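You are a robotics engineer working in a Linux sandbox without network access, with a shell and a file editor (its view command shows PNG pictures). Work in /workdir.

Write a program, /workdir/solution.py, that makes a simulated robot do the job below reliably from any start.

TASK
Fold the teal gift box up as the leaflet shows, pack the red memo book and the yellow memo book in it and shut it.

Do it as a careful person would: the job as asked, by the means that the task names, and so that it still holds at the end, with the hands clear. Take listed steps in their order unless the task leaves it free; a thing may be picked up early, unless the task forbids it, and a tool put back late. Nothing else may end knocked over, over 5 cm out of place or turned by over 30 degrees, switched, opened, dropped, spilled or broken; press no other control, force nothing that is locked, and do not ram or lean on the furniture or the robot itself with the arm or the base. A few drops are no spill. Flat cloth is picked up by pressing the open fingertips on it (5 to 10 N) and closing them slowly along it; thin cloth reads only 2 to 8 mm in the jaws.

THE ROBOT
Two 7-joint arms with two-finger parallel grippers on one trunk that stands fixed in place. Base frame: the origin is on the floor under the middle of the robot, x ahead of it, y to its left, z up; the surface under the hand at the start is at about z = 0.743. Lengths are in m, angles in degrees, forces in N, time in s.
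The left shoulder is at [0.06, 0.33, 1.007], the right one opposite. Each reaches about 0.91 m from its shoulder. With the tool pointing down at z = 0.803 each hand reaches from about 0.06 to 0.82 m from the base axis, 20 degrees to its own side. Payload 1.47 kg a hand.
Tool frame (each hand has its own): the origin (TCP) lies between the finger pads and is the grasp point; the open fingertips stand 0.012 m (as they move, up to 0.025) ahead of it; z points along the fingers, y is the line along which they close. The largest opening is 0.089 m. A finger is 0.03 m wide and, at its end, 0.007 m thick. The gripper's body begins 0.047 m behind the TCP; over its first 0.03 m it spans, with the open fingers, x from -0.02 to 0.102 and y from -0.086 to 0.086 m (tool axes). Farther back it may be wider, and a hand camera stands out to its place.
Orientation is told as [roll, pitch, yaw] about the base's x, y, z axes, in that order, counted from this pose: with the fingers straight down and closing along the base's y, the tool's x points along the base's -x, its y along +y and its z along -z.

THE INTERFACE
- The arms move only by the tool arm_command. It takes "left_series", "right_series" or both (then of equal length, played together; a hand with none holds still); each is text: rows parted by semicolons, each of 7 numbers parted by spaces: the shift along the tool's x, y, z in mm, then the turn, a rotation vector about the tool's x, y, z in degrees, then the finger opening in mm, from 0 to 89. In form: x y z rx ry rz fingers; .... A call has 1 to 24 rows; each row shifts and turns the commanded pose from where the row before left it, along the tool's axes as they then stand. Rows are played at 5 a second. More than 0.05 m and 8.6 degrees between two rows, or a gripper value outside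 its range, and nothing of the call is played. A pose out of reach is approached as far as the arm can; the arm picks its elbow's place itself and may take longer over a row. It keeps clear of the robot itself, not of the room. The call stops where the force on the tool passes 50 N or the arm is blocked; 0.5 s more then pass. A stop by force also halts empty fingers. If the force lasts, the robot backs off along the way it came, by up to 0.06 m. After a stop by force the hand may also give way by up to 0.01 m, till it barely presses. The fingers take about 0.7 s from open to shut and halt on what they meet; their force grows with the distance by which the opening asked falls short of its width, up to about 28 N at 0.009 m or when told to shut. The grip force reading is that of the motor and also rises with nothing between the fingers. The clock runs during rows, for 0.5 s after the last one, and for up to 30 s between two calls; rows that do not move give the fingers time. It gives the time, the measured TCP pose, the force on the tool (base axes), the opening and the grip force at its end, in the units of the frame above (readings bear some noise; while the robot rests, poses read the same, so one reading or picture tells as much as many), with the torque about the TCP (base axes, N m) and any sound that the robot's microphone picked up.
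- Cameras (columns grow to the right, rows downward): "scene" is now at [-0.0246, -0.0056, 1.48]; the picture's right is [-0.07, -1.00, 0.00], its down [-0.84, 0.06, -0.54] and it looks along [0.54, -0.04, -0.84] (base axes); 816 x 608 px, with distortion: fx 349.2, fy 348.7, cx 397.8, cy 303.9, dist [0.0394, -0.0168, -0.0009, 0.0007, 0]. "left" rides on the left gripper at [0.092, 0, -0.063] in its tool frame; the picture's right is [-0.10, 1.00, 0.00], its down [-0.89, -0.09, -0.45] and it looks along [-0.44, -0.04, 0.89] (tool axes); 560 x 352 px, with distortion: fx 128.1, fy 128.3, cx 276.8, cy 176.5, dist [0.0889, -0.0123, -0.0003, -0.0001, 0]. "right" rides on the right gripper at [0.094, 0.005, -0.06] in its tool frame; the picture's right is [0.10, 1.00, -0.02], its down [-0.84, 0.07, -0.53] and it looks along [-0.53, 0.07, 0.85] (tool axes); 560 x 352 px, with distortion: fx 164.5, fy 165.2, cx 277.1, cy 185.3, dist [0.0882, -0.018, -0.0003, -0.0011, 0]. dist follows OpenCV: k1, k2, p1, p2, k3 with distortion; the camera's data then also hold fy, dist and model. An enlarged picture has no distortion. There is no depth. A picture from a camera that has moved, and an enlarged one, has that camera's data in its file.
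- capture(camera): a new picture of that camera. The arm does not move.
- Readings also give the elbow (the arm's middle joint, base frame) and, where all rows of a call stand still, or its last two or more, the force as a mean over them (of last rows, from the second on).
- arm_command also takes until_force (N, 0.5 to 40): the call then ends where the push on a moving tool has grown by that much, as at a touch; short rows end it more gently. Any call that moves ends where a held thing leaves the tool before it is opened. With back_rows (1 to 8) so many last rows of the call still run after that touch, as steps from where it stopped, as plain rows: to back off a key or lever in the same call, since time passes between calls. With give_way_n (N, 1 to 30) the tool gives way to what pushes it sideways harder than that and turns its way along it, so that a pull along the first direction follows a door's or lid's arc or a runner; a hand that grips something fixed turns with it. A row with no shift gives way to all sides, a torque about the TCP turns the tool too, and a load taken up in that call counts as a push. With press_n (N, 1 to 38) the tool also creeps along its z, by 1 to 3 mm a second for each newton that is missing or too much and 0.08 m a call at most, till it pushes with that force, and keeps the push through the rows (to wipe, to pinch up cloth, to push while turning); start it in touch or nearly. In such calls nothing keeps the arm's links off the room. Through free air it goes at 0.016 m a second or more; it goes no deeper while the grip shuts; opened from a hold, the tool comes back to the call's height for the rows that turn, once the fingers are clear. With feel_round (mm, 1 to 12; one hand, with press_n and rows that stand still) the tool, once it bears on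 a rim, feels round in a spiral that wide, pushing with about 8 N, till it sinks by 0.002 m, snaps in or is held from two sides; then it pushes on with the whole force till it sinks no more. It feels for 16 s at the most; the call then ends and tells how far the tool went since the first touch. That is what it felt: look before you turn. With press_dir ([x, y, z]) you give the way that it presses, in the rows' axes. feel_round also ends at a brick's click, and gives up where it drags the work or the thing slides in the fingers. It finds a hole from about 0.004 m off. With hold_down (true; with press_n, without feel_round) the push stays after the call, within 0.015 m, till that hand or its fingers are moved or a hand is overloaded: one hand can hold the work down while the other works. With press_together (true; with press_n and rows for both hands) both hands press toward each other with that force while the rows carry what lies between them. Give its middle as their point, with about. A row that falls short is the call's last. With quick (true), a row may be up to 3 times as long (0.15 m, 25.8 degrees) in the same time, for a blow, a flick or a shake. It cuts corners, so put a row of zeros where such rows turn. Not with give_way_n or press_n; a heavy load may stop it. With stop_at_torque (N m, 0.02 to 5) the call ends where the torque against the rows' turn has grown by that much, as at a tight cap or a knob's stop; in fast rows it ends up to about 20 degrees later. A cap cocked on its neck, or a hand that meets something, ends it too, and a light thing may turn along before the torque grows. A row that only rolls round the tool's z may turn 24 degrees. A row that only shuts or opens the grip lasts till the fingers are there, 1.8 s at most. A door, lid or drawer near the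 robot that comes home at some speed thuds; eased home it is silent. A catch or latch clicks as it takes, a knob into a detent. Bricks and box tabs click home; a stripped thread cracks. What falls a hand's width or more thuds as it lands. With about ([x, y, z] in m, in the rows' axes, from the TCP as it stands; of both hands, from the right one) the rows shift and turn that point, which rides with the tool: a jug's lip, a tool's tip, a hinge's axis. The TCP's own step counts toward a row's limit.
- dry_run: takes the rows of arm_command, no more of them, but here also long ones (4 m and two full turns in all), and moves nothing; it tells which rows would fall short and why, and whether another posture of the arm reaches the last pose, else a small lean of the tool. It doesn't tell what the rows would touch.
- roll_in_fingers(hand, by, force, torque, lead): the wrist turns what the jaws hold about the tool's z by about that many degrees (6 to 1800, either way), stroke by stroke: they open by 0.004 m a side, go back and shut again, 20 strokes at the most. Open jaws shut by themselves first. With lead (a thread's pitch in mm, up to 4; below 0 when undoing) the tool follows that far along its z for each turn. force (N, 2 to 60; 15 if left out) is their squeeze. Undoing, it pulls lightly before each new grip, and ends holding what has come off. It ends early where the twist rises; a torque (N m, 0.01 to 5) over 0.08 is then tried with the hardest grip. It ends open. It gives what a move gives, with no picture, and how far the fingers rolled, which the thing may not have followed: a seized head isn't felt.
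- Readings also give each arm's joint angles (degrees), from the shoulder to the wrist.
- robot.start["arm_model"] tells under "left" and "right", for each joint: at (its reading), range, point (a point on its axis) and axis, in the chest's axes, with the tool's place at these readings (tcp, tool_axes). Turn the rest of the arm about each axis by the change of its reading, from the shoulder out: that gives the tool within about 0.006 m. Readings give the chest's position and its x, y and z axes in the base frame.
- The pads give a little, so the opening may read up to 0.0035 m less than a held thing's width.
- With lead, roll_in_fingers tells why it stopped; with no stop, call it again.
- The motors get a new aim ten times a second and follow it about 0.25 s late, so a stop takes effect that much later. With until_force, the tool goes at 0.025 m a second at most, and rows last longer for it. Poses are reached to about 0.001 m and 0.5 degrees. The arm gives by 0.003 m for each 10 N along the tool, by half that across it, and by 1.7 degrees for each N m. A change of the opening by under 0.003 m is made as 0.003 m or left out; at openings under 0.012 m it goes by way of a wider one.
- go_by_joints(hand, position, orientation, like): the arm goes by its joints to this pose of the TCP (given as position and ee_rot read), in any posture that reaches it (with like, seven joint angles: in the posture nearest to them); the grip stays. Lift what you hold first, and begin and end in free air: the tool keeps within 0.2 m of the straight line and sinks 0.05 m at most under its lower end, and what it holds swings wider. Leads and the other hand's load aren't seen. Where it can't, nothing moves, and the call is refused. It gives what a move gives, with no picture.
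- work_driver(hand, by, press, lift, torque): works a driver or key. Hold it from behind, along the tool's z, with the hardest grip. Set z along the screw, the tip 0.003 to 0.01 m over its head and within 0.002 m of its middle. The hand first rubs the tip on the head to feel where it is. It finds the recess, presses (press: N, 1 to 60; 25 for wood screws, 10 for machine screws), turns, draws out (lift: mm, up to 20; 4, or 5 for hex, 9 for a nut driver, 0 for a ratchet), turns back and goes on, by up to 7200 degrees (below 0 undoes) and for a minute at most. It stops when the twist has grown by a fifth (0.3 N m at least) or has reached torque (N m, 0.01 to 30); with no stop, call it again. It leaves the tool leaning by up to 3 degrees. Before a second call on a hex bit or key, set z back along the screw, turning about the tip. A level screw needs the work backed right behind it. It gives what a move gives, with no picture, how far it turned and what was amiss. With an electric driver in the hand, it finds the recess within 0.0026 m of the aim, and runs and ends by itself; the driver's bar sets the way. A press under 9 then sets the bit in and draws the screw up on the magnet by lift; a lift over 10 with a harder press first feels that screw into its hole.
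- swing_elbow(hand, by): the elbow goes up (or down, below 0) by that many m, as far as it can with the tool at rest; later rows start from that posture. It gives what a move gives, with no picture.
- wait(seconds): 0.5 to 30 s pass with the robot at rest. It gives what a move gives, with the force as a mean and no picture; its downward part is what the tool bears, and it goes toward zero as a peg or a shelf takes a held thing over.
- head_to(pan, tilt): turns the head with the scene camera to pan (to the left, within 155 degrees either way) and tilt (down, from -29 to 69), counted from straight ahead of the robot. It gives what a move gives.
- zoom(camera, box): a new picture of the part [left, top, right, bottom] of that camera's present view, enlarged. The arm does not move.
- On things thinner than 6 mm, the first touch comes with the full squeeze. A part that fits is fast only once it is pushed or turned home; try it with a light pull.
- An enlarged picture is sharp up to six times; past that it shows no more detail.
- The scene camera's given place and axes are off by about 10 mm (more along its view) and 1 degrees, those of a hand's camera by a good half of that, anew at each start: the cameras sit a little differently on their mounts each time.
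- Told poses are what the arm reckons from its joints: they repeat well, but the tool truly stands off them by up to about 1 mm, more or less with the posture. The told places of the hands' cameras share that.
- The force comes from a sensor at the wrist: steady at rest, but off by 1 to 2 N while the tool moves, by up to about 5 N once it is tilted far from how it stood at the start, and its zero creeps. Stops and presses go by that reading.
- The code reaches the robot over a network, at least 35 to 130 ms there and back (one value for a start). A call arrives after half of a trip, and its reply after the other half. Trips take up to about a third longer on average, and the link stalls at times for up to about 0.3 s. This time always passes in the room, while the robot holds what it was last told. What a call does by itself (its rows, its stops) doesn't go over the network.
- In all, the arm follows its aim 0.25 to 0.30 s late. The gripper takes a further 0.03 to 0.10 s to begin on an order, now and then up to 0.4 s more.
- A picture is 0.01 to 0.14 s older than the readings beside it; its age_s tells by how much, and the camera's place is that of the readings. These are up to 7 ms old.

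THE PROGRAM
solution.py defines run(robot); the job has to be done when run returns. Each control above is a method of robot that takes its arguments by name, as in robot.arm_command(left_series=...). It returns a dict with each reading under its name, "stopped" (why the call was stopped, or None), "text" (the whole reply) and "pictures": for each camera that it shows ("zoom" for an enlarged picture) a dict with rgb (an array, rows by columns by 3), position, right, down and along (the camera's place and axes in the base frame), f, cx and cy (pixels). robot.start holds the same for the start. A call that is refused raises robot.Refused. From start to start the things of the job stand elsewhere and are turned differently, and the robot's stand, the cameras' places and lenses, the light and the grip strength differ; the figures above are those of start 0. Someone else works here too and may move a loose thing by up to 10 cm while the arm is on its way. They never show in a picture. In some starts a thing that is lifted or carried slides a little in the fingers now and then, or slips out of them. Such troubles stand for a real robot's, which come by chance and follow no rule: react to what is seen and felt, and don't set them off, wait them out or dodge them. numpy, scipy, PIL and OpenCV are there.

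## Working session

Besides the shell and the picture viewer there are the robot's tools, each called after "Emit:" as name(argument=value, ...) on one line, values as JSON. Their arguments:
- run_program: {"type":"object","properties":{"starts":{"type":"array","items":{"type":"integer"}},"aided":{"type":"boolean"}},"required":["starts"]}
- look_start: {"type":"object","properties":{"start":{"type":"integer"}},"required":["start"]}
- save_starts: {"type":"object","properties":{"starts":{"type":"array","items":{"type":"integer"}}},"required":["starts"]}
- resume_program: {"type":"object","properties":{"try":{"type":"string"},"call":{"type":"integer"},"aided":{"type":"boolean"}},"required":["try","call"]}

Start 0 reads:
clock: 0.0
left_position: [0.4103, 0.2146, 1.0325]
left_ee_rot: [0.0, 0.1, 0.1]
left_wrist_force: [0.0, 0.0, 0.0]
left_moment: [0.0, 0.0, 0.0]
left_gripper_width: 0.0888
left_finger_force: 0.1
left_joint angles: [70.7, -30.6, -42.1, 126.4, -20.4, 78.1, -142.7]
left_elbow: [0.0551, 0.451, 1.2791]
right_position: [0.4398, -0.1441, 1.0398]
right_ee_rot: [-0.1, 0.1, -0.1]
right_wrist_force: [0.0, 0.0, 0.0]
right_moment: [0.0, 0.0, 0.0]
right_gripper_width: 0.0888
right_finger_force: 0.1
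right_joint angles: [65.8, -13.6, -35.7, 116.3, -8.2, 75.1, -146.9]
right_elbow: [0.0771, -0.3669, 1.302]
chest position: [-0.0001, 0.0, 1.0069]
chest axes: [[1.0, -0.0002, 0.0], [0.0002, 1.0, 0.0], [0.0, 0.0, 1.0]]
head pan, tilt: [-4.2, 57.4]
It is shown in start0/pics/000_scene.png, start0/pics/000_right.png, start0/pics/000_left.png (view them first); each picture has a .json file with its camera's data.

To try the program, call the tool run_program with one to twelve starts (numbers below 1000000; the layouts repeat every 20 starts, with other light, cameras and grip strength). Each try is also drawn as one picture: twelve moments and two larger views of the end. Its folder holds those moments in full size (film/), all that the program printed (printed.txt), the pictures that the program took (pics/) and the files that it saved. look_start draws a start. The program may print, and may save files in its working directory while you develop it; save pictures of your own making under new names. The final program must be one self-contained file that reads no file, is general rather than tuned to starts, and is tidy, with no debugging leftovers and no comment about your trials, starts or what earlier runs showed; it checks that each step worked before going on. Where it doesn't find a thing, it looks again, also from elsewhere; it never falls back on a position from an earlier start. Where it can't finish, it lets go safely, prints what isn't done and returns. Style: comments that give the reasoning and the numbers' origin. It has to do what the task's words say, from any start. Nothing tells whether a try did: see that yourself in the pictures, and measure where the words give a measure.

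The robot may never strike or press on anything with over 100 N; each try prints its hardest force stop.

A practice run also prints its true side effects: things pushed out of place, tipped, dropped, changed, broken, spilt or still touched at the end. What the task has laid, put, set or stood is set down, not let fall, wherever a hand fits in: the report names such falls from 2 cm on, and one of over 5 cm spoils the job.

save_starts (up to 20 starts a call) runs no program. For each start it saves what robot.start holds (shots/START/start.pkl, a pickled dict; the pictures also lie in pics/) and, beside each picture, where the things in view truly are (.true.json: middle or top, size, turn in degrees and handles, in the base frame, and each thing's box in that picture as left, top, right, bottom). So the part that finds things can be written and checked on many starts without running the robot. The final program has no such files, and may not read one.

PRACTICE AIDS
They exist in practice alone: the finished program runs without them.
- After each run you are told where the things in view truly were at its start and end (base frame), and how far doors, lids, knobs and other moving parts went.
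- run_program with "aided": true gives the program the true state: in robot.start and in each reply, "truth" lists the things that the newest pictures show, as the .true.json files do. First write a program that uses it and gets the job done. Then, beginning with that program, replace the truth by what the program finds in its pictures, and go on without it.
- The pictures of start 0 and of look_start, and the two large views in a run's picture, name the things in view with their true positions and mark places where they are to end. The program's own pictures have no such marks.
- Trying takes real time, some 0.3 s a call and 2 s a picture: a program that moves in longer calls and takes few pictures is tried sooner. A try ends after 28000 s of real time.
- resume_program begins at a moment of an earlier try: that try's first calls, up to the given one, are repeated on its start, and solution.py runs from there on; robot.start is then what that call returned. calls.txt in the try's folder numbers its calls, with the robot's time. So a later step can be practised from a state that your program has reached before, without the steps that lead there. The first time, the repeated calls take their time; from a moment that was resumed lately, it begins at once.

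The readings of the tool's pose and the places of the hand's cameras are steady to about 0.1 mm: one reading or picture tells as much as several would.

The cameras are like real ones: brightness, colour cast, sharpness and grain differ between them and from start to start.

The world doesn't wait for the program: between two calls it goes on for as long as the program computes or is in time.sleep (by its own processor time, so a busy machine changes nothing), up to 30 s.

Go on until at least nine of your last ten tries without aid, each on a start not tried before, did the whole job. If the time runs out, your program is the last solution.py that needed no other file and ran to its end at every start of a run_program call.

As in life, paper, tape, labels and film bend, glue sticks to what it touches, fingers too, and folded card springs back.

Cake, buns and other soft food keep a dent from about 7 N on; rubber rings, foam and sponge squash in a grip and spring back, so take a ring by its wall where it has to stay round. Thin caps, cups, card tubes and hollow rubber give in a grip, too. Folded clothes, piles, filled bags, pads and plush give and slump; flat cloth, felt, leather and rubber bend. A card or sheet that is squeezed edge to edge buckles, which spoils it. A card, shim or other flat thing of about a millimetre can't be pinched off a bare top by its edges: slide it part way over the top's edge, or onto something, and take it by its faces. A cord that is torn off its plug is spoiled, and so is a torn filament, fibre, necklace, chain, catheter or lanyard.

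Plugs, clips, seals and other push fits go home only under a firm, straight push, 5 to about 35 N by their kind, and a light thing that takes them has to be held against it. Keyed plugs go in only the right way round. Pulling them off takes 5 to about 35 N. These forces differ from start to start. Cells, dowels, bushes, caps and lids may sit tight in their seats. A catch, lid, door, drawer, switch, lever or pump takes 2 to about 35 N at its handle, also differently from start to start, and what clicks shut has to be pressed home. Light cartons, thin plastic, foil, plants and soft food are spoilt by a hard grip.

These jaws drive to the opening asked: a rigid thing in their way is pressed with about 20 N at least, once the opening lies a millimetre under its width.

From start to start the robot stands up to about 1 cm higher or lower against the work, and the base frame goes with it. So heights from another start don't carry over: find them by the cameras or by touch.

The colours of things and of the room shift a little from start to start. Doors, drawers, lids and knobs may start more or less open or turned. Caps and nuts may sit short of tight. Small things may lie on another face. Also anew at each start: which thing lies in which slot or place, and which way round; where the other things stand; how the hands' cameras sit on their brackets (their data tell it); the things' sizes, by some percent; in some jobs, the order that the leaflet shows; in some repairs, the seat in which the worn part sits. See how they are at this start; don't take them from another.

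```bash
cd /workdir; ls -laR . | head -50; cat start0/pics/*.json; nproc; python3 -c "import cv2, scipy, numpy; print(cv2.__version__, scipy.__version__, numpy.__version__)"
```

```text
.:
total 16
drwxr-xr-x  4 agent agent 4096 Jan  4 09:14 .
drwxr-xr-x 22 root  root  4096 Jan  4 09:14 ..
drwxr-xr-x  2 agent agent 4096 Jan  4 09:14 pics
drwxr-xr-x  3 agent agent 4096 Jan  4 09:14 start0

./pics:
total 8
drwxr-xr-x 2 agent agent 4096 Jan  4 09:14 .
drwxr-xr-x 4 agent agent 4096 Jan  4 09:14 ..

./start0:
total 12
drwxr-xr-x 3 agent agent 4096 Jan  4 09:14 .
drwxr-xr-x 4 agent agent 4096 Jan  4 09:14 ..
drwxr-xr-x 2 agent agent 4096 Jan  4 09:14 pics

./start0/pics:
total 1228
drwxr-xr-x 2 agent agent   4096 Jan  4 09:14 .
drwxr-xr-x 3 agent agent   4096 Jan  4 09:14 ..
-rw-r--r-- 1 agent agent    276 Jan  1  1970 000_left.json
-rw-r--r-- 1 agent agent 277045 Jan  1  1970 000_left.png
-rw-r--r-- 1 agent agent    278 Jan  1  1970 000_right.json
-rw-r--r-- 1 agent agent 284749 Jan  1  1970 000_right.png
-rw-r--r-- 1 agent agent    278 Jan  1  1970 000_scene.json
-rw-r--r-- 1 agent agent 668093 Jan  1  1970 000_scene.png
{"position": [0.318, 0.2126, 1.0927], "right": [0.0945, 0.9955, 0.0033], "down": [0.891, -0.086, 0.4458], "along": [0.4441, -0.0393, -0.8951], "f": 128.1, "cx": 276.8, "cy": 176.5, "fy": 128.3, "dist": [0.0889, -0.0123, -0.0003, -0.0001, 0], "model": "radial", "age_s": 0.026}{"position": [0.3447, -0.1395, 1.1013], "right": [-0.0954, 0.9953, 0.0169], "down": [0.8447, 0.0719, 0.5303], "along": [0.5266, 0.0649, -0.8476], "f": 164.5, "cx": 277.1, "cy": 185.3, "fy": 165.2, "dist": [0.0882, -0.018, -0.0003, -0.0011, 0], "model": "radial", "age_s": 0.031}{"position": [-0.0246, -0.0056, 1.48], "right": [-0.0725, -0.9974, 0.0], "down": [-0.8403, 0.0611, -0.5386], "along":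 [0.5372, -0.0391, -0.8425], "f": 349.2, "cx": 397.8, "cy": 303.9, "fy": 348.7, "dist": [0.0394, -0.0168, -0.0009, 0.0007, 0], "model": "radial", "age_s": 0.029}2
4.12.0 1.16.1 2.3.5
```

View /workdir/start0/pics/000_scene.png

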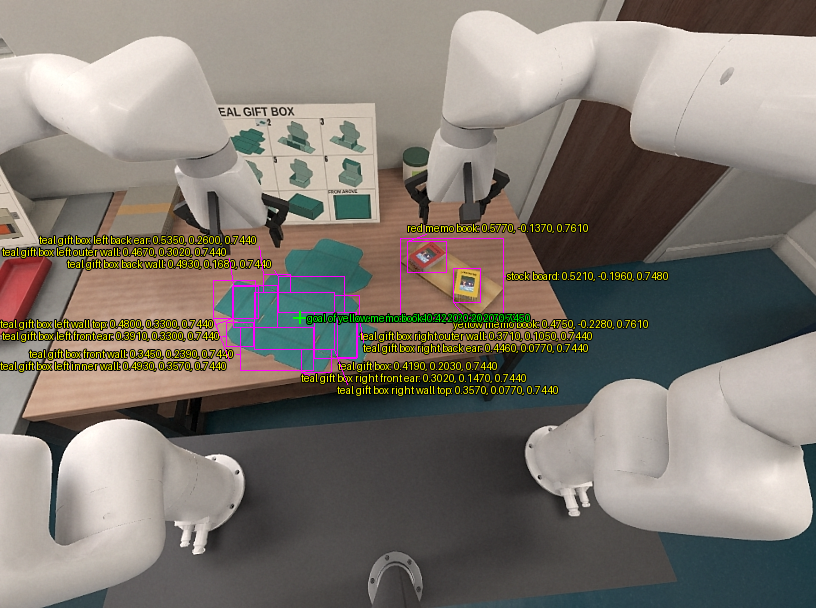

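View /workdir/start0/pics/000_right.png

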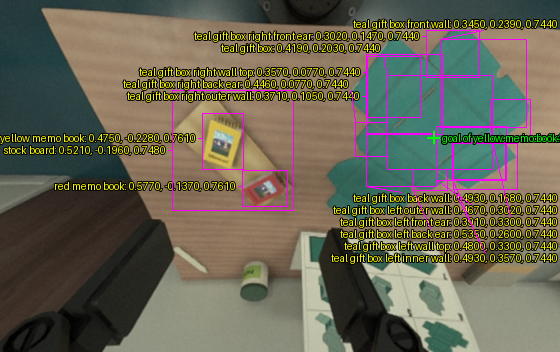

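View /workdir/start0/pics/000_left.png

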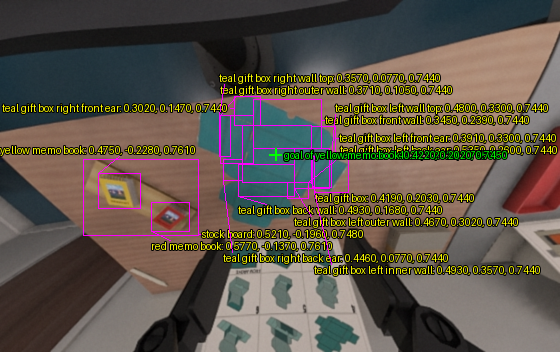

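Emit:
save_starts(starts=[0,1,2,3,4,5,6,7,8,9,10,11,12,13,14,15,16,17,18,19])

```text
shots/0: start.pkl, pics/000_scene.true.json, pics/000_right.true.json, pics/000_left.true.json
shots/1: start.pkl, pics/000_scene.true.json, pics/000_right.true.json, pics/000_left.true.json
shots/2: start.pkl, pics/000_scene.true.json, pics/000_right.true.json, pics/000_left.true.json
shots/3: start.pkl, pics/000_scene.true.json, pics/000_right.true.json, pics/000_left.true.json
shots/4: start.pkl, pics/000_scene.true.json, pics/000_right.true.json, pics/000_left.true.json
shots/5: start.pkl, pics/000_scene.true.json, pics/000_right.true.json, pics/000_left.true.json
shots/6: start.pkl, pics/000_scene.true.json, pics/000_right.true.json, pics/000_left.true.json
shots/7: start.pkl, pics/000_scene.true.json, pics/000_right.true.json, pics/000_left.true.json
shots/8: start.pkl, pics/000_scene.true.json, pics/000_right.true.json, pics/000_left.true.json
shots/9: start.pkl, pics/000_scene.true.json, pics/000_right.true.json, pics/000_left.true.json
shots/10: start.pkl, pics/000_scene.true.json, pics/000_right.true.json, pics/000_left.true.json
shots/11: start.pkl, pics/000_scene.true.json, pics/000_right.true.json, pics/000_left.true.json
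shots/12: start.pkl, pics/000_scene.true.json, pics/000_right.true.json, pics/000_left.true.json
shots/13: start.pkl, pics/000_scene.true.json, pics/000_right.true.json, pics/000_left.true.json
shots/14: start.pkl, pics/000_scene.true.json, pics/000_right.true.json, pics/000_left.true.json
shots/15: start.pkl, pics/000_scene.true.json, pics/000_right.true.json, pics/000_left.true.json
shots/16: start.pkl, pics/000_scene.true.json, pics/000_right.true.json, pics/000_left.true.json
shots/17: start.pkl, pics/000_scene.true.json, pics/000_right.true.json, pics/000_left.true.json
shots/18: start.pkl, pics/000_scene.true.json, pics/000_right.true.json, pics/000_left.true.json
shots/19: start.pkl, pics/000_scene.true.json, pics/000_right.true.json, pics/000_left.true.json
```

```bash
cd /workdir; ls -R shots | head -30; cat shots/0/pics/*scene*.true.json; python3 -c "
import pickle
d=pickle.load(open('shots/0/start.pkl','rb'))
for k,v in d.items():
    if k!='pictures': print(k,':',v)
print({k:list(v) for k,v in d['pictures'].items()})
"
```

```text
shots:
0
1
10
11
12
13
14
15
16
17
18
19
2
3
4
5
6
7
8
9

shots/0:
pics
start.pkl

shots/0/pics:
000_left.json
000_left.png
000_left.true.json
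{"time_s": 0.0, "things": [{"name": "teal gift box", "centre": [0.419, 0.203, 0.744], "size": [0.161, 0.107, 0.002], "yaw": -116.0, "tilt": 0, "foot_top_z": [0.743, 0.745], "box": [254, 292, 334, 349]}, {"name": "red memo book", "centre": [0.577, -0.137, 0.761], "size": [0.057, 0.094, 0.017], "yaw": 35.0, "tilt": 0, "foot_top_z": [0.753, 0.77], "box": [407, 241, 446, 272]}, {"name": "teal gift box inside", "top": [0.422, 0.202, 0.745], "size": [0.122, 0.081], "yaw": -116.0}, {"name": "yellow memo book", "centre": [0.475, -0.228, 0.761], "size": [0.057, 0.094, 0.017], "yaw": 73.0, "tilt": 0, "foot_top_z": [0.753, 0.77], "box": [453, 268, 480, 302]}, {"name": "teal gift box front wall", "centre": [0.345, 0.239, 0.744], "moves": "turns", "axis": [0.44, 0.9, 0.0], "pivot": [0.371, 0.227, 0.744], "now": 0.0, "shut_open": [90.0, 0.0], "box": [240, 327, 313, 370]}, {"name": "teal gift box back wall", "centre": [0.493, 0.168, 0.744], "moves": "turns", "axis": [-0.44, -0.9, 0.0], "pivot": [0.467, 0.18, 0.744], "now": -0.0, "shut_open": [90.0, 0.0], "box": [278, 276, 344, 312]}, {"name": "teal gift box left outer wall", "centre": [0.467, 0.302, 0.744], "moves": "turns", "axis": [0.9, -0.44, 0.0], "pivot": [0.454, 0.276, 0.744], "now": -0.0, "shut_open": [90.0, 0.0], "box": [233, 285, 277, 327]}, {"name": "stock board", "centre": [0.521, -0.196, 0.748], "size": [0.111, 0.256, 0.009], "yaw": 133.0, "tilt": 0, "foot_top_z": [0.743, 0.753], "box": [400, 238, 503, 317]}, {"name": "teal gift box right outer wall", "centre": [0.371, 0.105, 0.744], "moves": "turns", "axis": [-0.9, 0.44, 0.0], "pivot": [0.383, 0.131, 0.744], "now": -0.0, "shut_open": [90.0, 0.0], "box": [314, 312, 356, 358]}, {"name": "teal gift box left front ear", "centre": [0.391, 0.33, 0.744], "handles": [[0.402, 0.345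, 0.744]], "moves": "turns", "axis": [0.9, -0.44, 0.0], "pivot": [0.379, 0.31, 0.744], "now": -0.0, "shut_open": [90.0, 0.0], "box": [226, 322, 253, 346]}, {"name": "teal gift box right front ear", "centre": [0.302, 0.147, 0.744], "handles": [[0.297, 0.129, 0.744]], "moves": "turns", "axis": [-0.9, 0.44, 0.0], "pivot": [0.31, 0.169, 0.744], "now": -0.0, "shut_open": [90.0, 0.0], "box": [301, 349, 331, 372]}, {"name": "teal gift box left back ear", "centre": [0.535, 0.26, 0.744], "handles": [[0.54, 0.278, 0.744]], "moves": "turns", "axis": [0.9, -0.44, 0.0], "pivot": [0.527, 0.238, 0.744], "now": 0.0, "shut_open": [90.0, 0.0], "box": [263, 274, 290, 292]}, {"name": "teal gift box left wall top", "centre": [0.48, 0.33, 0.744], "moves": "turns", "axis": [0.9, -0.44, 0.0], "pivot": [0.479, 0.327, 0.744], "now": 0.0, "shut_open": [90.0, 0.0], "box": [232, 286, 258, 318]}, {"name": "teal gift box right back ear", "centre": [0.446, 0.077, 0.744], "handles": [[0.435, 0.062, 0.744]], "moves": "turns", "axis": [-0.9, 0.44, 0.0], "pivot": [0.459, 0.097, 0.744], "now": 0.0, "shut_open": [90.0, 0.0], "box": [334, 295, 359, 317]}, {"name": "teal gift box right wall top", "centre": [0.357, 0.077, 0.744], "moves": "turns", "axis": [-0.9, 0.44, 0.0], "pivot": [0.358, 0.08, 0.744], "now": 0.0, "shut_open": [90.0, 0.0], "box": [337, 320, 357, 357]}, {"name": "teal gift box left inner wall", "centre": [0.493, 0.357, 0.744], "handles": [[0.502, 0.375, 0.744]], "moves": "turns", "axis": [0.9, -0.44, 0.0], "pivot": [0.481, 0.332, 0.744], "now": 0.0, "shut_open": [90.0, 0.0], "box": [213, 280, 255, 318]}]}stopped : None
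text : clock: 0.0
left_position: [0.4103, 0.2146, 1.0325]
left_ee_rot: [0.0, 0.1, 0.1]
left_wrist_force: [0.0, 0.0, 0.0]
left_moment: [0.0, 0.0, 0.0]
left_gripper_width: 0.0888
left_finger_force: 0.1
left_joint angles: [70.7, -30.6, -42.1, 126.4, -20.4, 78.1, -142.7]
left_elbow: [0.0551, 0.451, 1.2791]
right_position: [0.4398, -0.1441, 1.0398]
right_ee_rot: [-0.1, 0.1, -0.1]
right_wrist_force: [0.0, 0.0, 0.0]
right_moment: [0.0, 0.0, 0.0]
right_gripper_width: 0.0888
right_finger_force: 0.1
right_joint angles: [65.8, -13.6, -35.7, 116.3, -8.2, 75.1, -146.9]
right_elbow: [0.0771, -0.3669, 1.302]
chest position: [-0.0001, 0.0, 1.0069]
chest axes: [[1.0, -0.0002, 0.0], [0.0002, 1.0, 0.0], [0.0, 0.0, 1.0]]
head pan, tilt: [-4.2, 57.4]
clock : 0.0
left_position : [0.4103, 0.2146, 1.0325]
left_ee_rot : [0.0, 0.1, 0.1]
left_wrist_force : [0.0, 0.0, 0.0]
left_moment : [0.0, 0.0, 0.0]
left_gripper_width : 0.0888
left_finger_force : 0.1
left_joint angles : [70.7, -30.6, -42.1, 126.4, -20.4, 78.1, -142.7]
left_elbow : [0.0551, 0.451, 1.2791]
right_position : [0.4398, -0.1441, 1.0398]
right_ee_rot : [-0.1, 0.1, -0.1]
right_wrist_force : [0.0, 0.0, 0.0]
right_moment : [0.0, 0.0, 0.0]
right_gripper_width : 0.0888
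right_finger_force : 0.1
right_joint angles : [65.8, -13.6, -35.7, 116.3, -8.2, 75.1, -146.9]
right_elbow : [0.0771, -0.3669, 1.302]
chest position : [-0.0001, 0.0, 1.0069]
chest axes : [[1.0, -0.0002, 0.0], [0.0002, 1.0, 0.0], [0.0, 0.0, 1.0]]
head pan, tilt : [-4.2, 57.4]
arm_model : {'left': {'at': [70.66, -30.61, -42.06, 126.42, -20.37, 78.1, -142.67], 'range': [[-175.0, 175.0], [-116.0, 118.0], [-175.0, 175.0], [-3.0, 181.0], [-175.0, 175.0], [-95.0, 178.0], [-175.0, 175.0]], 'point': [[0.06, 0.33, 0.0], [0.06, 0.33, 0.0], [0.0106, 0.4708, 0.2522], [0.0549, 0.4508, 0.272], [0.35, 0.2604, 0.2722], [0.35, 0.2604, 0.2722], [0.4105, 0.2145, 0.1752]], 'axis': [[0.0, 0.0, -1.0], [0.9436, 0.3311, 0.0], [0.1686, -0.4804, -0.8607], [0.5096, 0.7899, -0.3411], [-0.779, 0.5919, 0.2069], [0.6049, 0.7963, -0.0006], [0.0009, 0.0001, 1.0]], 'slides': [False, False, False, False, False, False, False], 'tcp': [0.4103, 0.2145, 0.0254], 'tool_axes': [[-1.0, -0.0019, 0.0009], [-0.0019, 1.0, -0.0001], [-0.0009, -0.0001, -1.0]]}, 'right': {'at': [65.83, -13.57, -35.66, 116.34, -8.16, 75.05, -146.87], 'range': [[-175.0, 175.0], [-116.0, 118.0], [-175.0, 175.0], [-3.0, 181.0], [-175.0, 175.0], [-95.0, 178.0], [-175.0, 175.0]], 'point': [[0.06, -0.33, 0.0], [0.06, -0.33, 0.0], [0.0318, -0.3927, 0.2848], [0.0767, -0.3674, 0.2948], [0.3766, -0.1853, 0.2797], [0.3766, -0.1853, 0.2797], [0.4401, -0.144, 0.1825]], 'axis': [[0.0, 0.0, 1.0], [-0.9123, 0.4095, 0.0], [-0.0961, -0.2141, 0.9721], [-0.5092, 0.8497, 0.1368], [0.8091, 0.5268, -0.2603], [-0.5457, 0.838, -0.0002], [-0.002, -0.0015, -1.0]], 'slides': [False, False, False, False, False, False, False], 'tcp': [0.4398, -0.1442, 0.0327], 'tool_axes': [[-1.0, 0.0011, 0.002], [0.0011, 1.0, -0.0015], [-0.002, -0.0015, -1.0]]}}
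{'scene': ['position', 'right', 'down', 'along', 'f', 'cx', 'cy', 'fy', 'dist', 'model', 'age_s', 'rgb'], 'right': ['position', 'right', 'down', 'along', 'f', 'cx', 'cy', 'fy', 'dist', 'model', 'age_s', 'rgb'], 'left': ['position', 'right', 'down', 'along', 'f', 'cx', 'cy', 'fy', 'dist', 'model', 'age_s', 'rgb']}
```

```bash
cd /workdir; python3 -c "
import json,glob,pickle
for s in range(20):
    T={}
    for f in glob.glob(f'shots/{s}/pics/*.true.json'):
        for t in json.load(open(f))['things']: T[t['name']]=t
    print(s, len(T))
    for n in T:
        if 'size' in T[n] and 'inside' not in n: print('   ',n,T[n].get('centre'),T[n]['size'],T[n].get('yaw'),T[n].get('foot_top_z'))
    if s==0: print(list(T))
"
python3 -c "
from PIL import Image
W=Image.new('RGB',(4*480,5*300))
for s in range(20):
    im=Image.open(f'/workdir/shots/{s}/pics/000_scene.png').crop((150,90,630,390))
    W.paste(im,((s%4)*480,(s//4)*300))
W.save('/workdir/pics/all.png')
"
```

```text
0 16
    teal gift box [0.419, 0.203, 0.744] [0.161, 0.107, 0.002] -116.0 [0.743, 0.745]
    red memo book [0.577, -0.137, 0.761] [0.057, 0.094, 0.017] 35.0 [0.753, 0.77]
    yellow memo book [0.475, -0.228, 0.761] [0.057, 0.094, 0.017] 73.0 [0.753, 0.77]
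    stock board [0.521, -0.196, 0.748] [0.111, 0.256, 0.009] 133.0 [0.743, 0.753]
['teal gift box', 'red memo book', 'teal gift box inside', 'yellow memo book', 'teal gift box front wall', 'teal gift box back wall', 'teal gift box left outer wall', 'stock board', 'teal gift box right outer wall', 'teal gift box left front ear', 'teal gift box right front ear', 'teal gift box left back ear', 'teal gift box left wall top', 'teal gift box right back ear', 'teal gift box right wall top', 'teal gift box left inner wall']
1 16
    teal gift box [0.309, 0.206, 0.748] [0.161, 0.107, 0.002] -83.0 [0.747, 0.749]
    red memo book [0.508, -0.054, 0.763] [0.053, 0.087, 0.016] -58.0 [0.755, 0.771]
    yellow memo book [0.513, -0.189, 0.763] [0.053, 0.087, 0.016] 14.0 [0.755, 0.771]
    stock board [0.498, -0.135, 0.751] [0.103, 0.257, 0.009] 0.0 [0.747, 0.755]
2 16
    teal gift box [0.392, 0.168, 0.75] [0.161, 0.107, 0.002] -69.0 [0.749, 0.751]
    red memo book [0.506, -0.087, 0.766] [0.058, 0.095, 0.017] 103.0 [0.758, 0.775]
    yellow memo book [0.635, -0.146, 0.766] [0.058, 0.095, 0.017] 3.0 [0.758, 0.775]
3 16
    teal gift box [0.475, 0.161, 0.732] [0.161, 0.107, 0.002] -106.0 [0.731, 0.733]
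    red memo book [0.613, -0.11, 0.747] [0.053, 0.087, 0.016] -164.0 [0.74, 0.755]
    yellow memo book [0.483, -0.144, 0.747] [0.053, 0.087, 0.016] -7.0 [0.74, 0.755]
    stock board [0.543, -0.136, 0.735] [0.111, 0.242, 0.008] -71.0 [0.731, 0.74]
    paste tub [0.808, -0.185, 0.775] [0.09, 0.09, 0.088] -125.0 [0.731, 0.819]
    bone folder [0.78, -0.329, 0.734] [0.154, 0.023, 0.006] 141.0 [0.731, 0.737]
4 16
    teal gift box [0.353, 0.274, 0.747] [0.161, 0.107, 0.002] -71.0 [0.746, 0.748]
    red memo book [0.455, 0.006, 0.763] [0.059, 0.097, 0.017] -43.0 [0.755, 0.772]
    yellow memo book [0.508, -0.121, 0.763] [0.059, 0.097, 0.017] -162.0 [0.755, 0.772]
    stock board [0.49, -0.072, 0.75] [0.108, 0.251, 0.009] -155.0 [0.746, 0.755]
5 16
    teal gift box [0.396, 0.057, 0.746] [0.161, 0.107, 0.002] -112.0 [0.745, 0.747]
    red memo book [0.535, -0.161, 0.763] [0.054, 0.089, 0.016] 20.0 [0.754, 0.771]
    yellow memo book [0.489, -0.253, 0.762] [0.054, 0.089, 0.016] 35.0 [0.753, 0.77]
    stock board [0.52, -0.193, 0.75] [0.103, 0.225, 0.008] -29.0 [0.745, 0.756]
6 16
    teal gift box [0.433, 0.199, 0.747] [0.161, 0.107, 0.002] -86.0 [0.746, 0.748]
    red memo book [0.479, -0.238, 0.763] [0.053, 0.087, 0.015] 101.0 [0.755, 0.77]
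    yellow memo book [0.382, -0.175, 0.763] [0.053, 0.087, 0.015] -91.0 [0.755, 0.77]
    stock board [0.427, -0.209, 0.751] [0.117, 0.251, 0.009] -126.0 [0.746, 0.755]
7 16
    teal gift box [0.333, 0.116, 0.738] [0.161, 0.107, 0.002] -68.0 [0.737, 0.739]
    red memo book [0.459, -0.314, 0.754] [0.057, 0.093, 0.017] 124.0 [0.745, 0.762]
    yellow memo book [0.483, -0.194, 0.754] [0.057, 0.093, 0.017] 145.0 [0.745, 0.762]
    stock board [0.479, -0.255, 0.741] [0.109, 0.234, 0.008] -17.0 [0.737, 0.745]
8 16
    teal gift box [0.42, 0.203, 0.742] [0.161, 0.107, 0.002] -117.0 [0.741, 0.743]
    red memo book [0.334, -0.197, 0.758] [0.055, 0.09, 0.016] 14.0 [0.75, 0.766]
    yellow memo book [0.404, -0.099, 0.758] [0.055, 0.09, 0.016] -30.0 [0.75, 0.766]
    stock board [0.383, -0.157, 0.746] [0.107, 0.228, 0.008] 138.0 [0.741, 0.75]
9 16
    teal gift box [0.334, 0.043, 0.747] [0.161, 0.107, 0.002] -64.0 [0.746, 0.748]
    red memo book [0.399, -0.222, 0.765] [0.052, 0.085, 0.015] 66.0 [0.757, 0.773]
    yellow memo book [0.489, -0.316, 0.764] [0.052, 0.085, 0.015] -19.0 [0.756, 0.772]
    stock board [0.429, -0.273, 0.752] [0.108, 0.259, 0.01] -136.0 [0.746, 0.758]
10 16
    teal gift box [0.41, 0.11, 0.734] [0.161, 0.107, 0.002] -95.0 [0.733, 0.735]
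    red memo book [0.699, -0.128, 0.75] [0.055, 0.09, 0.016] 18.0 [0.742, 0.758]
    yellow memo book [0.571, -0.152, 0.75] [0.055, 0.09, 0.016] 130.0 [0.742, 0.758]
11 16
    teal gift box [0.306, 0.186, 0.747] [0.161, 0.107, 0.002] -120.0 [0.746, 0.748]
    red memo book [0.483, -0.111, 0.764] [0.059, 0.097, 0.017] 125.0 [0.755, 0.772]
    yellow memo book [0.369, -0.1, 0.764] [0.059, 0.097, 0.017] -43.0 [0.755, 0.772]
    bone folder [0.721, -0.239, 0.749] [0.139, 0.021, 0.006] -27.0 [0.746, 0.752]
    paste tub [0.835, -0.154, 0.787] [0.083, 0.083, 0.081] -25.0 [0.746, 0.827]
    stock board [0.438, -0.111, 0.751] [0.113, 0.241, 0.009] 86.0 [0.746, 0.755]
12 16
    teal gift box [0.437, 0.099, 0.736] [0.161, 0.107, 0.002] -86.0 [0.735, 0.737]
    red memo book [0.435, -0.299, 0.753] [0.055, 0.089, 0.016] -137.0 [0.745, 0.761]
    yellow memo book [0.467, -0.211, 0.753] [0.055, 0.089, 0.016] -166.0 [0.745, 0.761]
    stock board [0.452, -0.254, 0.74] [0.117, 0.23, 0.01] -19.0 [0.735, 0.745]
13 16
    teal gift box [0.393, 0.277, 0.735] [0.161, 0.107, 0.002] -106.0 [0.734, 0.736]
    red memo book [0.566, -0.011, 0.752] [0.058, 0.095, 0.017] 123.0 [0.743, 0.76]
    yellow memo book [0.582, -0.122, 0.752] [0.058, 0.095, 0.017] -67.0 [0.743, 0.76]
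14 16
    teal gift box [0.397, 0.162, 0.743] [0.161, 0.107, 0.002] -97.0 [0.742, 0.744]
    red memo book [0.491, -0.125, 0.759] [0.051, 0.084, 0.015] 149.0 [0.751, 0.766]
    yellow memo book [0.499, -0.229, 0.759] [0.051, 0.084, 0.015] 31.0 [0.751, 0.766]
    stock board [0.499, -0.172, 0.747] [0.115, 0.227, 0.009] -169.0 [0.742, 0.751]
15 16
    teal gift box [0.577, 0.183, 0.747] [0.161, 0.107, 0.002] -69.0 [0.746, 0.748]
    red memo book [0.643, -0.09, 0.764] [0.058, 0.095, 0.017] -140.0 [0.756, 0.772]
    yellow memo book [0.72, -0.192, 0.764] [0.058, 0.095, 0.017] 114.0 [0.756, 0.772]
16 16
    teal gift box [0.362, 0.015, 0.744] [0.161, 0.107, 0.002] -87.0 [0.743, 0.745]
    red memo book [0.327, -0.273, 0.761] [0.056, 0.091, 0.016] 62.0 [0.752, 0.769]
    yellow memo book [0.445, -0.293, 0.761] [0.056, 0.091, 0.016] 119.0 [0.752, 0.769]
17 16
    teal gift box [0.339, 0.141, 0.746] [0.161, 0.107, 0.002] -95.0 [0.745, 0.747]
    red memo book [0.393, -0.153, 0.761] [0.053, 0.087, 0.015] 126.0 [0.753, 0.769]
    yellow memo book [0.498, -0.172, 0.761] [0.053, 0.087, 0.015] -24.0 [0.753, 0.769]
    stock board [0.452, -0.16, 0.749] [0.107, 0.254, 0.009] 84.0 [0.745, 0.753]
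18 16
    teal gift box [0.591, 0.187, 0.736] [0.161, 0.107, 0.002] -63.0 [0.735, 0.737]
    red memo book [0.595, -0.119, 0.751] [0.053, 0.087, 0.015] -10.0 [0.744, 0.759]
    yellow memo book [0.667, -0.193, 0.751] [0.053, 0.087, 0.015] 130.0 [0.744, 0.759]
19 16
    teal gift box [0.562, 0.19, 0.746] [0.161, 0.107, 0.002] -71.0 [0.745, 0.747]
    red memo book [0.592, -0.061, 0.763] [0.056, 0.092, 0.016] -163.0 [0.754, 0.771]
    yellow memo book [0.607, -0.19, 0.763] [0.056, 0.092, 0.016] -158.0 [0.754, 0.771]
    stock board [0.592, -0.141, 0.75] [0.116, 0.254, 0.01] 11.0 [0.745, 0.754]
```

View /workdir/pics/all.png

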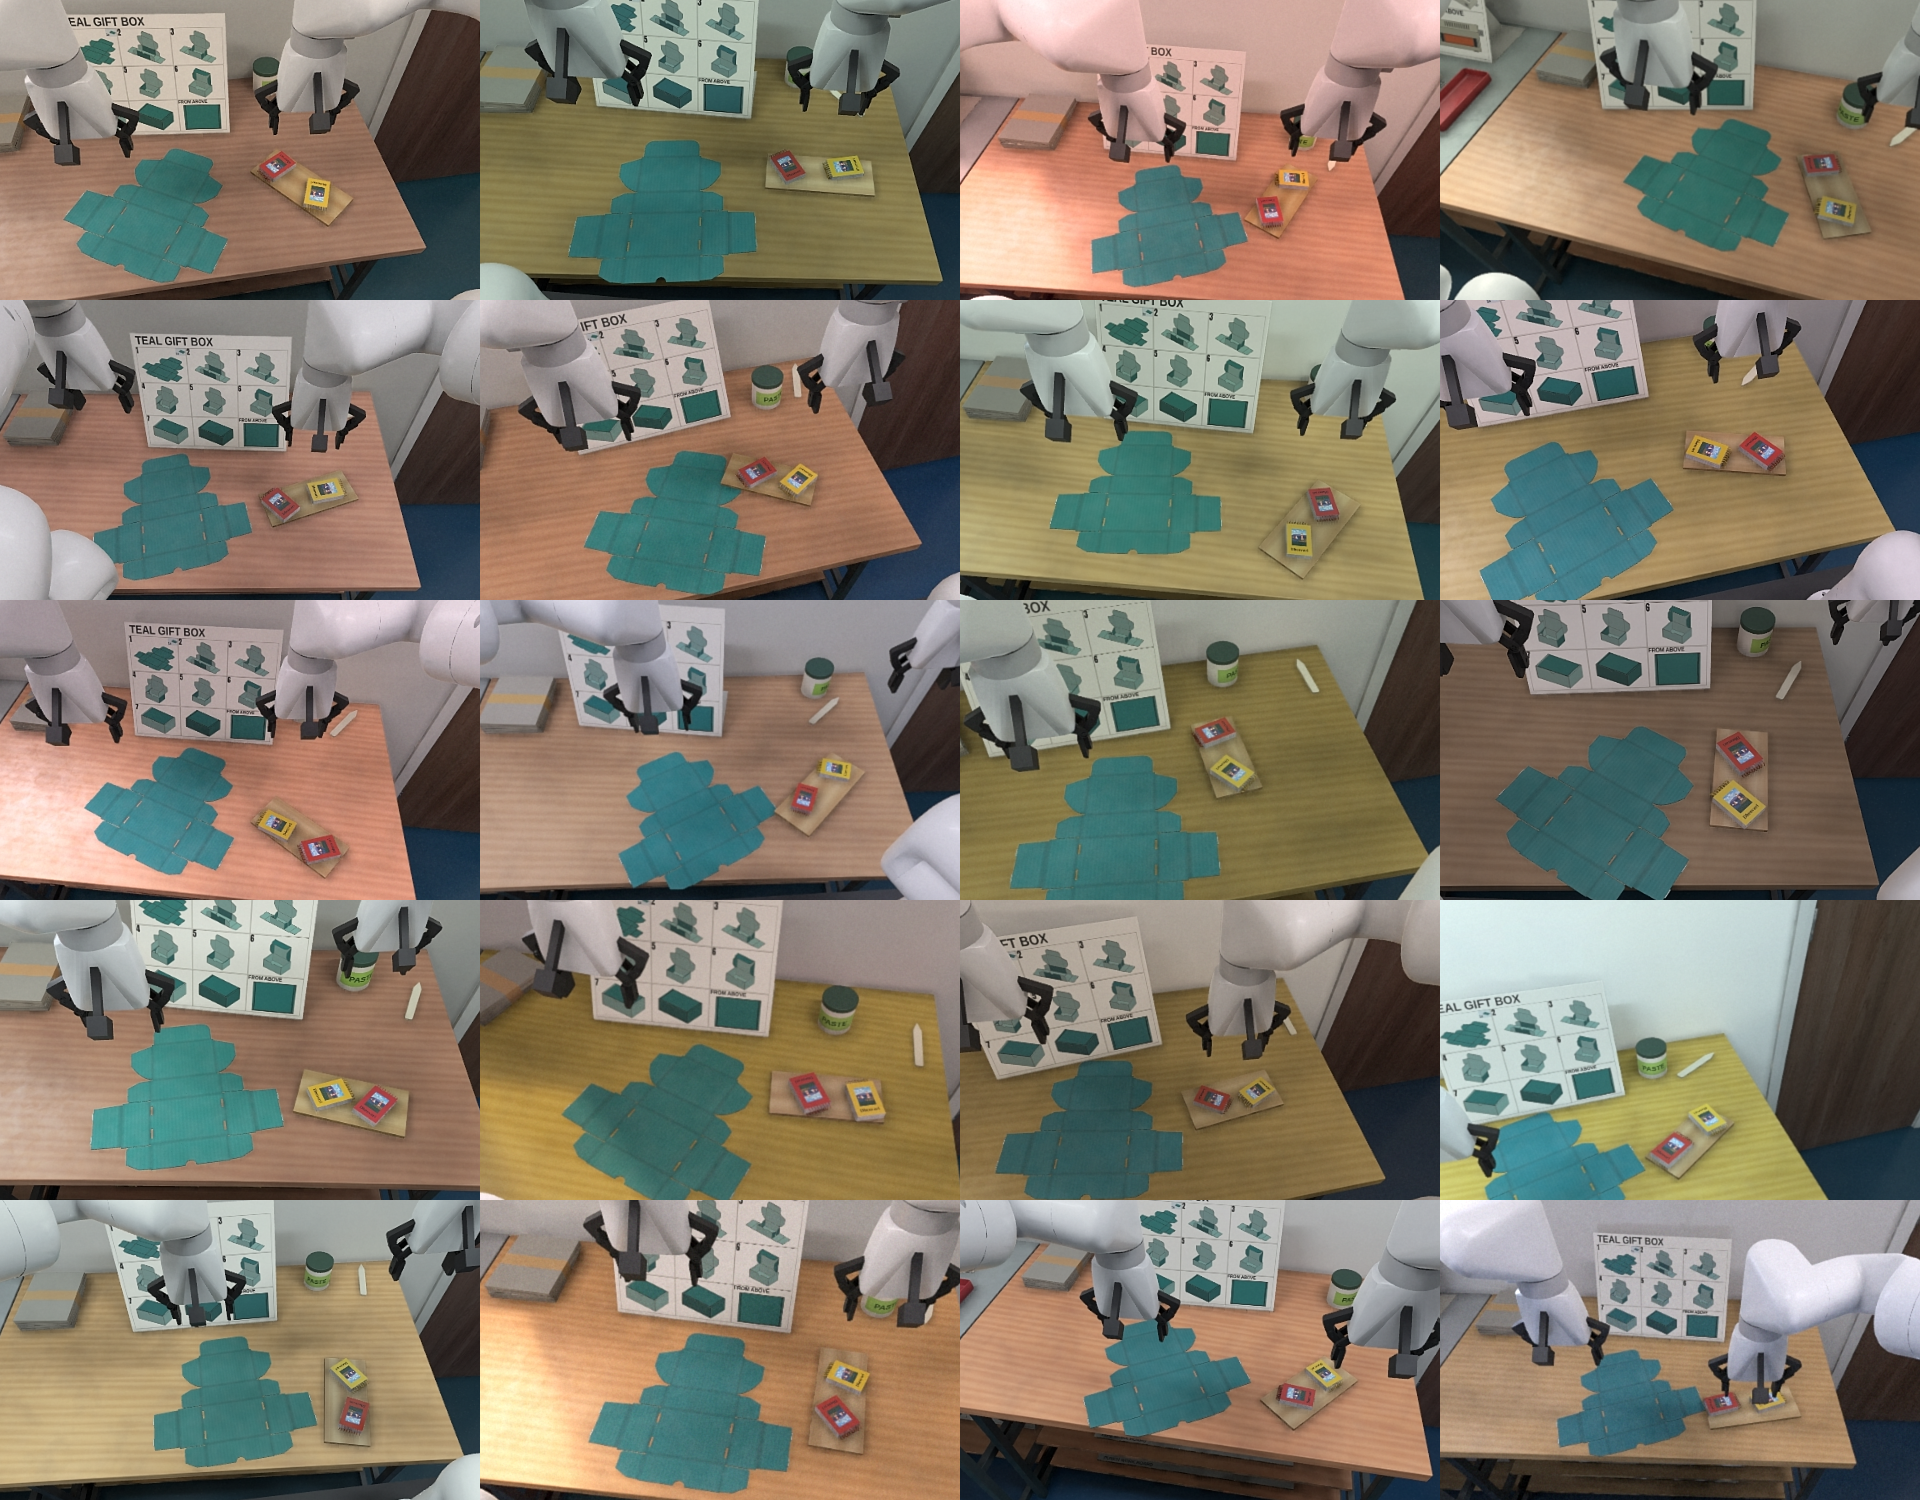

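```bash
cd /workdir; cat > solution.py <<'EOF'
import json
def run(robot):
    r=robot.zoom(camera='scene',box=[272,115,452,250])
    r=robot.zoom(camera='scene',box=[280,130,385,185])
    r=robot.zoom(camera='scene',box=[345,130,445,210])
    r=robot.zoom(camera='scene',box=[280,165,390,240])
    r=robot.zoom(camera='scene',box=[225,235,425,380])
    print(json.dumps(r.get('truth')))
    r=robot.zoom(camera='scene',box=[405,140,535,250])
    r=robot.zoom(camera='scene',box=[405,250,515,325])
    print(r['text'])
    print({k:v for k,v in r['pictures']['zoom'].items() if k!='rgb'}, r['pictures']['zoom']['rgb'].shape)
    print(dir(robot))
EOF
```

```text
(no output)
```

Emit:
run_program(starts=[4], aided=true)

```text
start 4: the program ran to its end; ended at 1 s after 7 calls; force stops 0; side effects: none; picture: runs/002_start4/film.png
truly, at the start (base frame, m): teal gift box middle [0.353, 0.274, 0.747], turned -71.0 degrees; red memo book middle [0.455, 0.006, 0.763], turned -43.0 degrees; teal gift box inside top [0.357, 0.275, 0.748], turned -71.0 degrees; yellow memo book middle [0.508, -0.121, 0.763], turned -162.0 degrees; stock board middle [0.49, -0.072, 0.75], turned -155.0 degrees; teal gift box right inner wall middle [0.408, 0.112, 0.747], turned to 0.0 degrees (shut 90.0, open 0.0); teal gift box lid middle [0.508, 0.326, 0.747], turned to -0.0 degrees (shut 90.0, open 0.0); teal gift box left lid wing middle [0.479, 0.415, 0.747], turned to 0.0 degrees (shut 90.0, open 0.0); teal gift box back wall middle [0.431, 0.3, 0.747], turned to -0.0 degrees (shut 90.0, open 0.0); teal gift box left back ear middle [0.397, 0.396, 0.747], turned to 0.0 degrees (shut 90.0, open 0.0); teal gift box right wall top middle [0.398, 0.141, 0.747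], turned to 0.0 degrees (shut 90.0, open 0.0); teal gift box tuck flap middle [0.581, 0.35, 0.747], turned to -0.0 degrees (shut 90.0, open 0.0); teal gift box right lid wing middle [0.539, 0.237, 0.747], turned to 0.0 degrees (shut 90.0, open 0.0); teal gift box left outer wall middle [0.318, 0.377, 0.747], turned to -0.0 degrees (shut 90.0, open 0.0); teal gift box right back ear middle [0.462, 0.203, 0.747], turned to 0.0 degrees (shut 90.0, open 0.0); teal gift box right outer wall middle [0.388, 0.17, 0.747], turned to -0.0 degrees (shut 90.0, open 0.0)
truly, at the end (base frame, m): teal gift box middle [0.353, 0.274, 0.747], turned -71.0 degrees; red memo book middle [0.455, 0.006, 0.763], turned -43.0 degrees; teal gift box inside top [0.357, 0.275, 0.748], turned -71.0 degrees; yellow memo book middle [0.508, -0.121, 0.763], turned -162.0 degrees; stock board middle [0.49, -0.072, 0.75], turned -155.0 degrees; teal gift box right inner wall middle [0.408, 0.112, 0.747], turned to 0.0 degrees (shut 90.0, open 0.0); teal gift box lid middle [0.508, 0.326, 0.747], turned to -0.0 degrees (shut 90.0, open 0.0); teal gift box left lid wing middle [0.479, 0.415, 0.747], turned to 0.0 degrees (shut 90.0, open 0.0); teal gift box back wall middle [0.431, 0.3, 0.747], turned to -0.0 degrees (shut 90.0, open 0.0); teal gift box left back ear middle [0.397, 0.396, 0.747], turned to 0.0 degrees (shut 90.0, open 0.0); teal gift box right wall top middle [0.398, 0.141, 0.747], turned to 0.0 degrees (shut 90.0, open 0.0); teal gift box tuck flap middle [0.581, 0.35, 0.747], turned to -0.0 degrees (shut 90.0, open 0.0); teal gift box right lid wing middle [0.539, 0.237, 0.747], turned to 0.0 degrees (shut 90.0, open 0.0); teal gift box left outer wall middle [0.318, 0.377,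 0.747], turned to -0.0 degrees (shut 90.0, open 0.0); teal gift box right back ear middle [0.462, 0.203, 0.747], turned to 0.0 degrees (shut 90.0, open 0.0); teal gift box right outer wall middle [0.388, 0.17, 0.747], turned to -0.0 degrees (shut 90.0, open 0.0)
truly, parts that move: teal gift box right inner wall turns from 90 (shut) to 0 (open) degrees: 0 at the start, 0 to 0 on the way, 0 at the end; teal gift box lid turns from 90 (shut) to 0 (open) degrees: -0 at the start, -0 to -0 on the way, -0 at the end; teal gift box left lid wing turns from 90 (shut) to 0 (open) degrees: 0 at the start, 0 to 0 on the way, 0 at the end; teal gift box back wall turns from 90 (shut) to 0 (open) degrees: -0 at the start, -0 to -0 on the way, -0 at the end; teal gift box left back ear turns from 90 (shut) to 0 (open) degrees: 0 at the start, 0 to 0 on the way, 0 at the end; teal gift box right wall top turns from 90 (shut) to 0 (open) degrees: 0 at the start, 0 to 0 on the way, 0 at the end; teal gift box tuck flap turns from 90 (shut) to 0 (open) degrees: -0 at the start, -0 to -0 on the way, -0 at the end; teal gift box right lid wing turns from 90 (shut) to 0 (open) degrees: 0 at the start, 0 to 0 on the way, 0 at the end
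0.394, 0.747], "now": 0.0, "shut_open": [90.0, 0.0]}, {"name": "teal gift box back wall", "centre": [0.431, 0.3, 0.747], "moves": "turns", "axis": [0.32, -0.95, 0.0], "pivot": [0.404, 0.291, 0.747], "now": -0.0, "shut_open": [90.0, 0.0]}, {"name": "teal gift box left back ear", "centre": [0.397, 0.396, 0.747], "handles": [[0.388, 0.412, 0.747]], "moves": "turns", "axis": [0.95, 0.32, 0.0], "pivot": [0.407, 0.374, 0.747], "now": 0.0, "shut_open": [90.0, 0.0]}, {"name": "teal gift box right wall top", "centre": [0.398, 0.141, 0.747], "moves": "turns", "axis": [-0.95, -0.32, 0.0], "pivot": [0.397, 0.143, 0.747], "now": 0.0, "shut_open": [90.0, 0.0]}, {"name": "teal gift box tuck flap", "centre": [0.581, 0.35, 0.747], "handles": [[0.598, 0.356, 0.747]], "moves": "turns", "axis": [0.32, -0.95, 0.0], "pivot": [0.557, 0.342, 0.747], "now": -0.0, "shut_open": [90.0, 0.0]}, {"name": "teal gift box right lid wing", "centre": [0.539, 0.237, 0.747], "handles": [[0.556, 0.222, 0.747]], "moves": "turns", "axis": [-0.95, -0.32, 0.0], "pivot": [0.53, 0.257, 0.747], "now": 0.0, "shut_open": [90.0, 0.0]}, {"name": "teal gift box left outer wall", "centre": [0.318, 0.377, 0.747], "moves": "turns", "axis": [0.95, 0.32, 0.0], "pivot": [0.328, 0.35, 0.747], "now": -0.0, "shut_open": [90.0, 0.0]}, {"name": "teal gift box right back ear", "centre": [0.462, 0.203, 0.747], "handles": [[0.464, 0.184, 0.747]], "moves": "turns", "axis": [-0.95, -0.32, 0.0], "pivot": [0.457, 0.226, 0.747], "now": 0.0, "shut_open": [90.0, 0.0]}, {"name": "teal gift box right outer wall", "centre": [0.388, 0.17, 0.747], "moves": "turns", "axis": [-0.95, -0.32, 0.0], "pivot": [0.379, 0.197, 0.747], "now": -0.0, "shut_open": [90.0, 0.0]}]
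7.43 times; it has an f, cx and cy of its own
{'position': array([-0.0254,  0.0062,  1.4791]), 'right': array([ 0.0815, -0.9967,  0.    ]), 'down': array([-0.8456, -0.0691, -0.5293]), 'along': array([ 0.5275,  0.0431, -0.8484]), 'f': 2419.2, 'cx': 72.8, 'cy': 432.0, 'age_s': 0.033} (606, 816, 3)
['Refused', '__class__', '__copy__', '__deepcopy__', '__delattr__', '__dict__', '__dir__', '__doc__', '__eq__', '__firstlineno__', '__format__', '__ge__', '__getattr__', '__getattribute__', '__getstate__', '__gt__', '__hash__', '__init__', '__init_subclass__', '__le__', '__lt__', '__module__', '__ne__', '__new__', '__reduce__', '__reduce_ex__', '__repr__', '__setattr__', '__sizeof__', '__static_attributes__', '__str__', '__subclasshook__', '__weakref__', '_answer', '_n', 'start']
```

```bash
cd /workdir; ls -R runs/002_start4; cat runs/002_start4/calls.txt
```

```text
runs/002_start4:
calls.txt
film
film.png
pics
printed.txt
solution.py

runs/002_start4/film:
00_0s.png
01_0s.png
02_0s.png
03_0s.png
04_0s.png
05_0s.png
06_1s.png
07_1s.png
08_1s.png
09_1s.png
10_1s.png
11_1s.png

runs/002_start4/pics:
000_left.json
000_left.png
000_right.json
000_right.png
000_scene.json
000_scene.png
001_zoom.json
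001_zoom.png
002_zoom.json
002_zoom.png
003_zoom.json
003_zoom.png
004_zoom.json
004_zoom.png
005_zoom.json
005_zoom.png
006_zoom.json
006_zoom.png
007_zoom.json
007_zoom.png
1 0.1 s zoom
2 0.2 s zoom
3 0.2 s zoom
4 0.3 s zoom
5 0.4 s zoom
6 0.5 s zoom
7 0.6 s zoom
```

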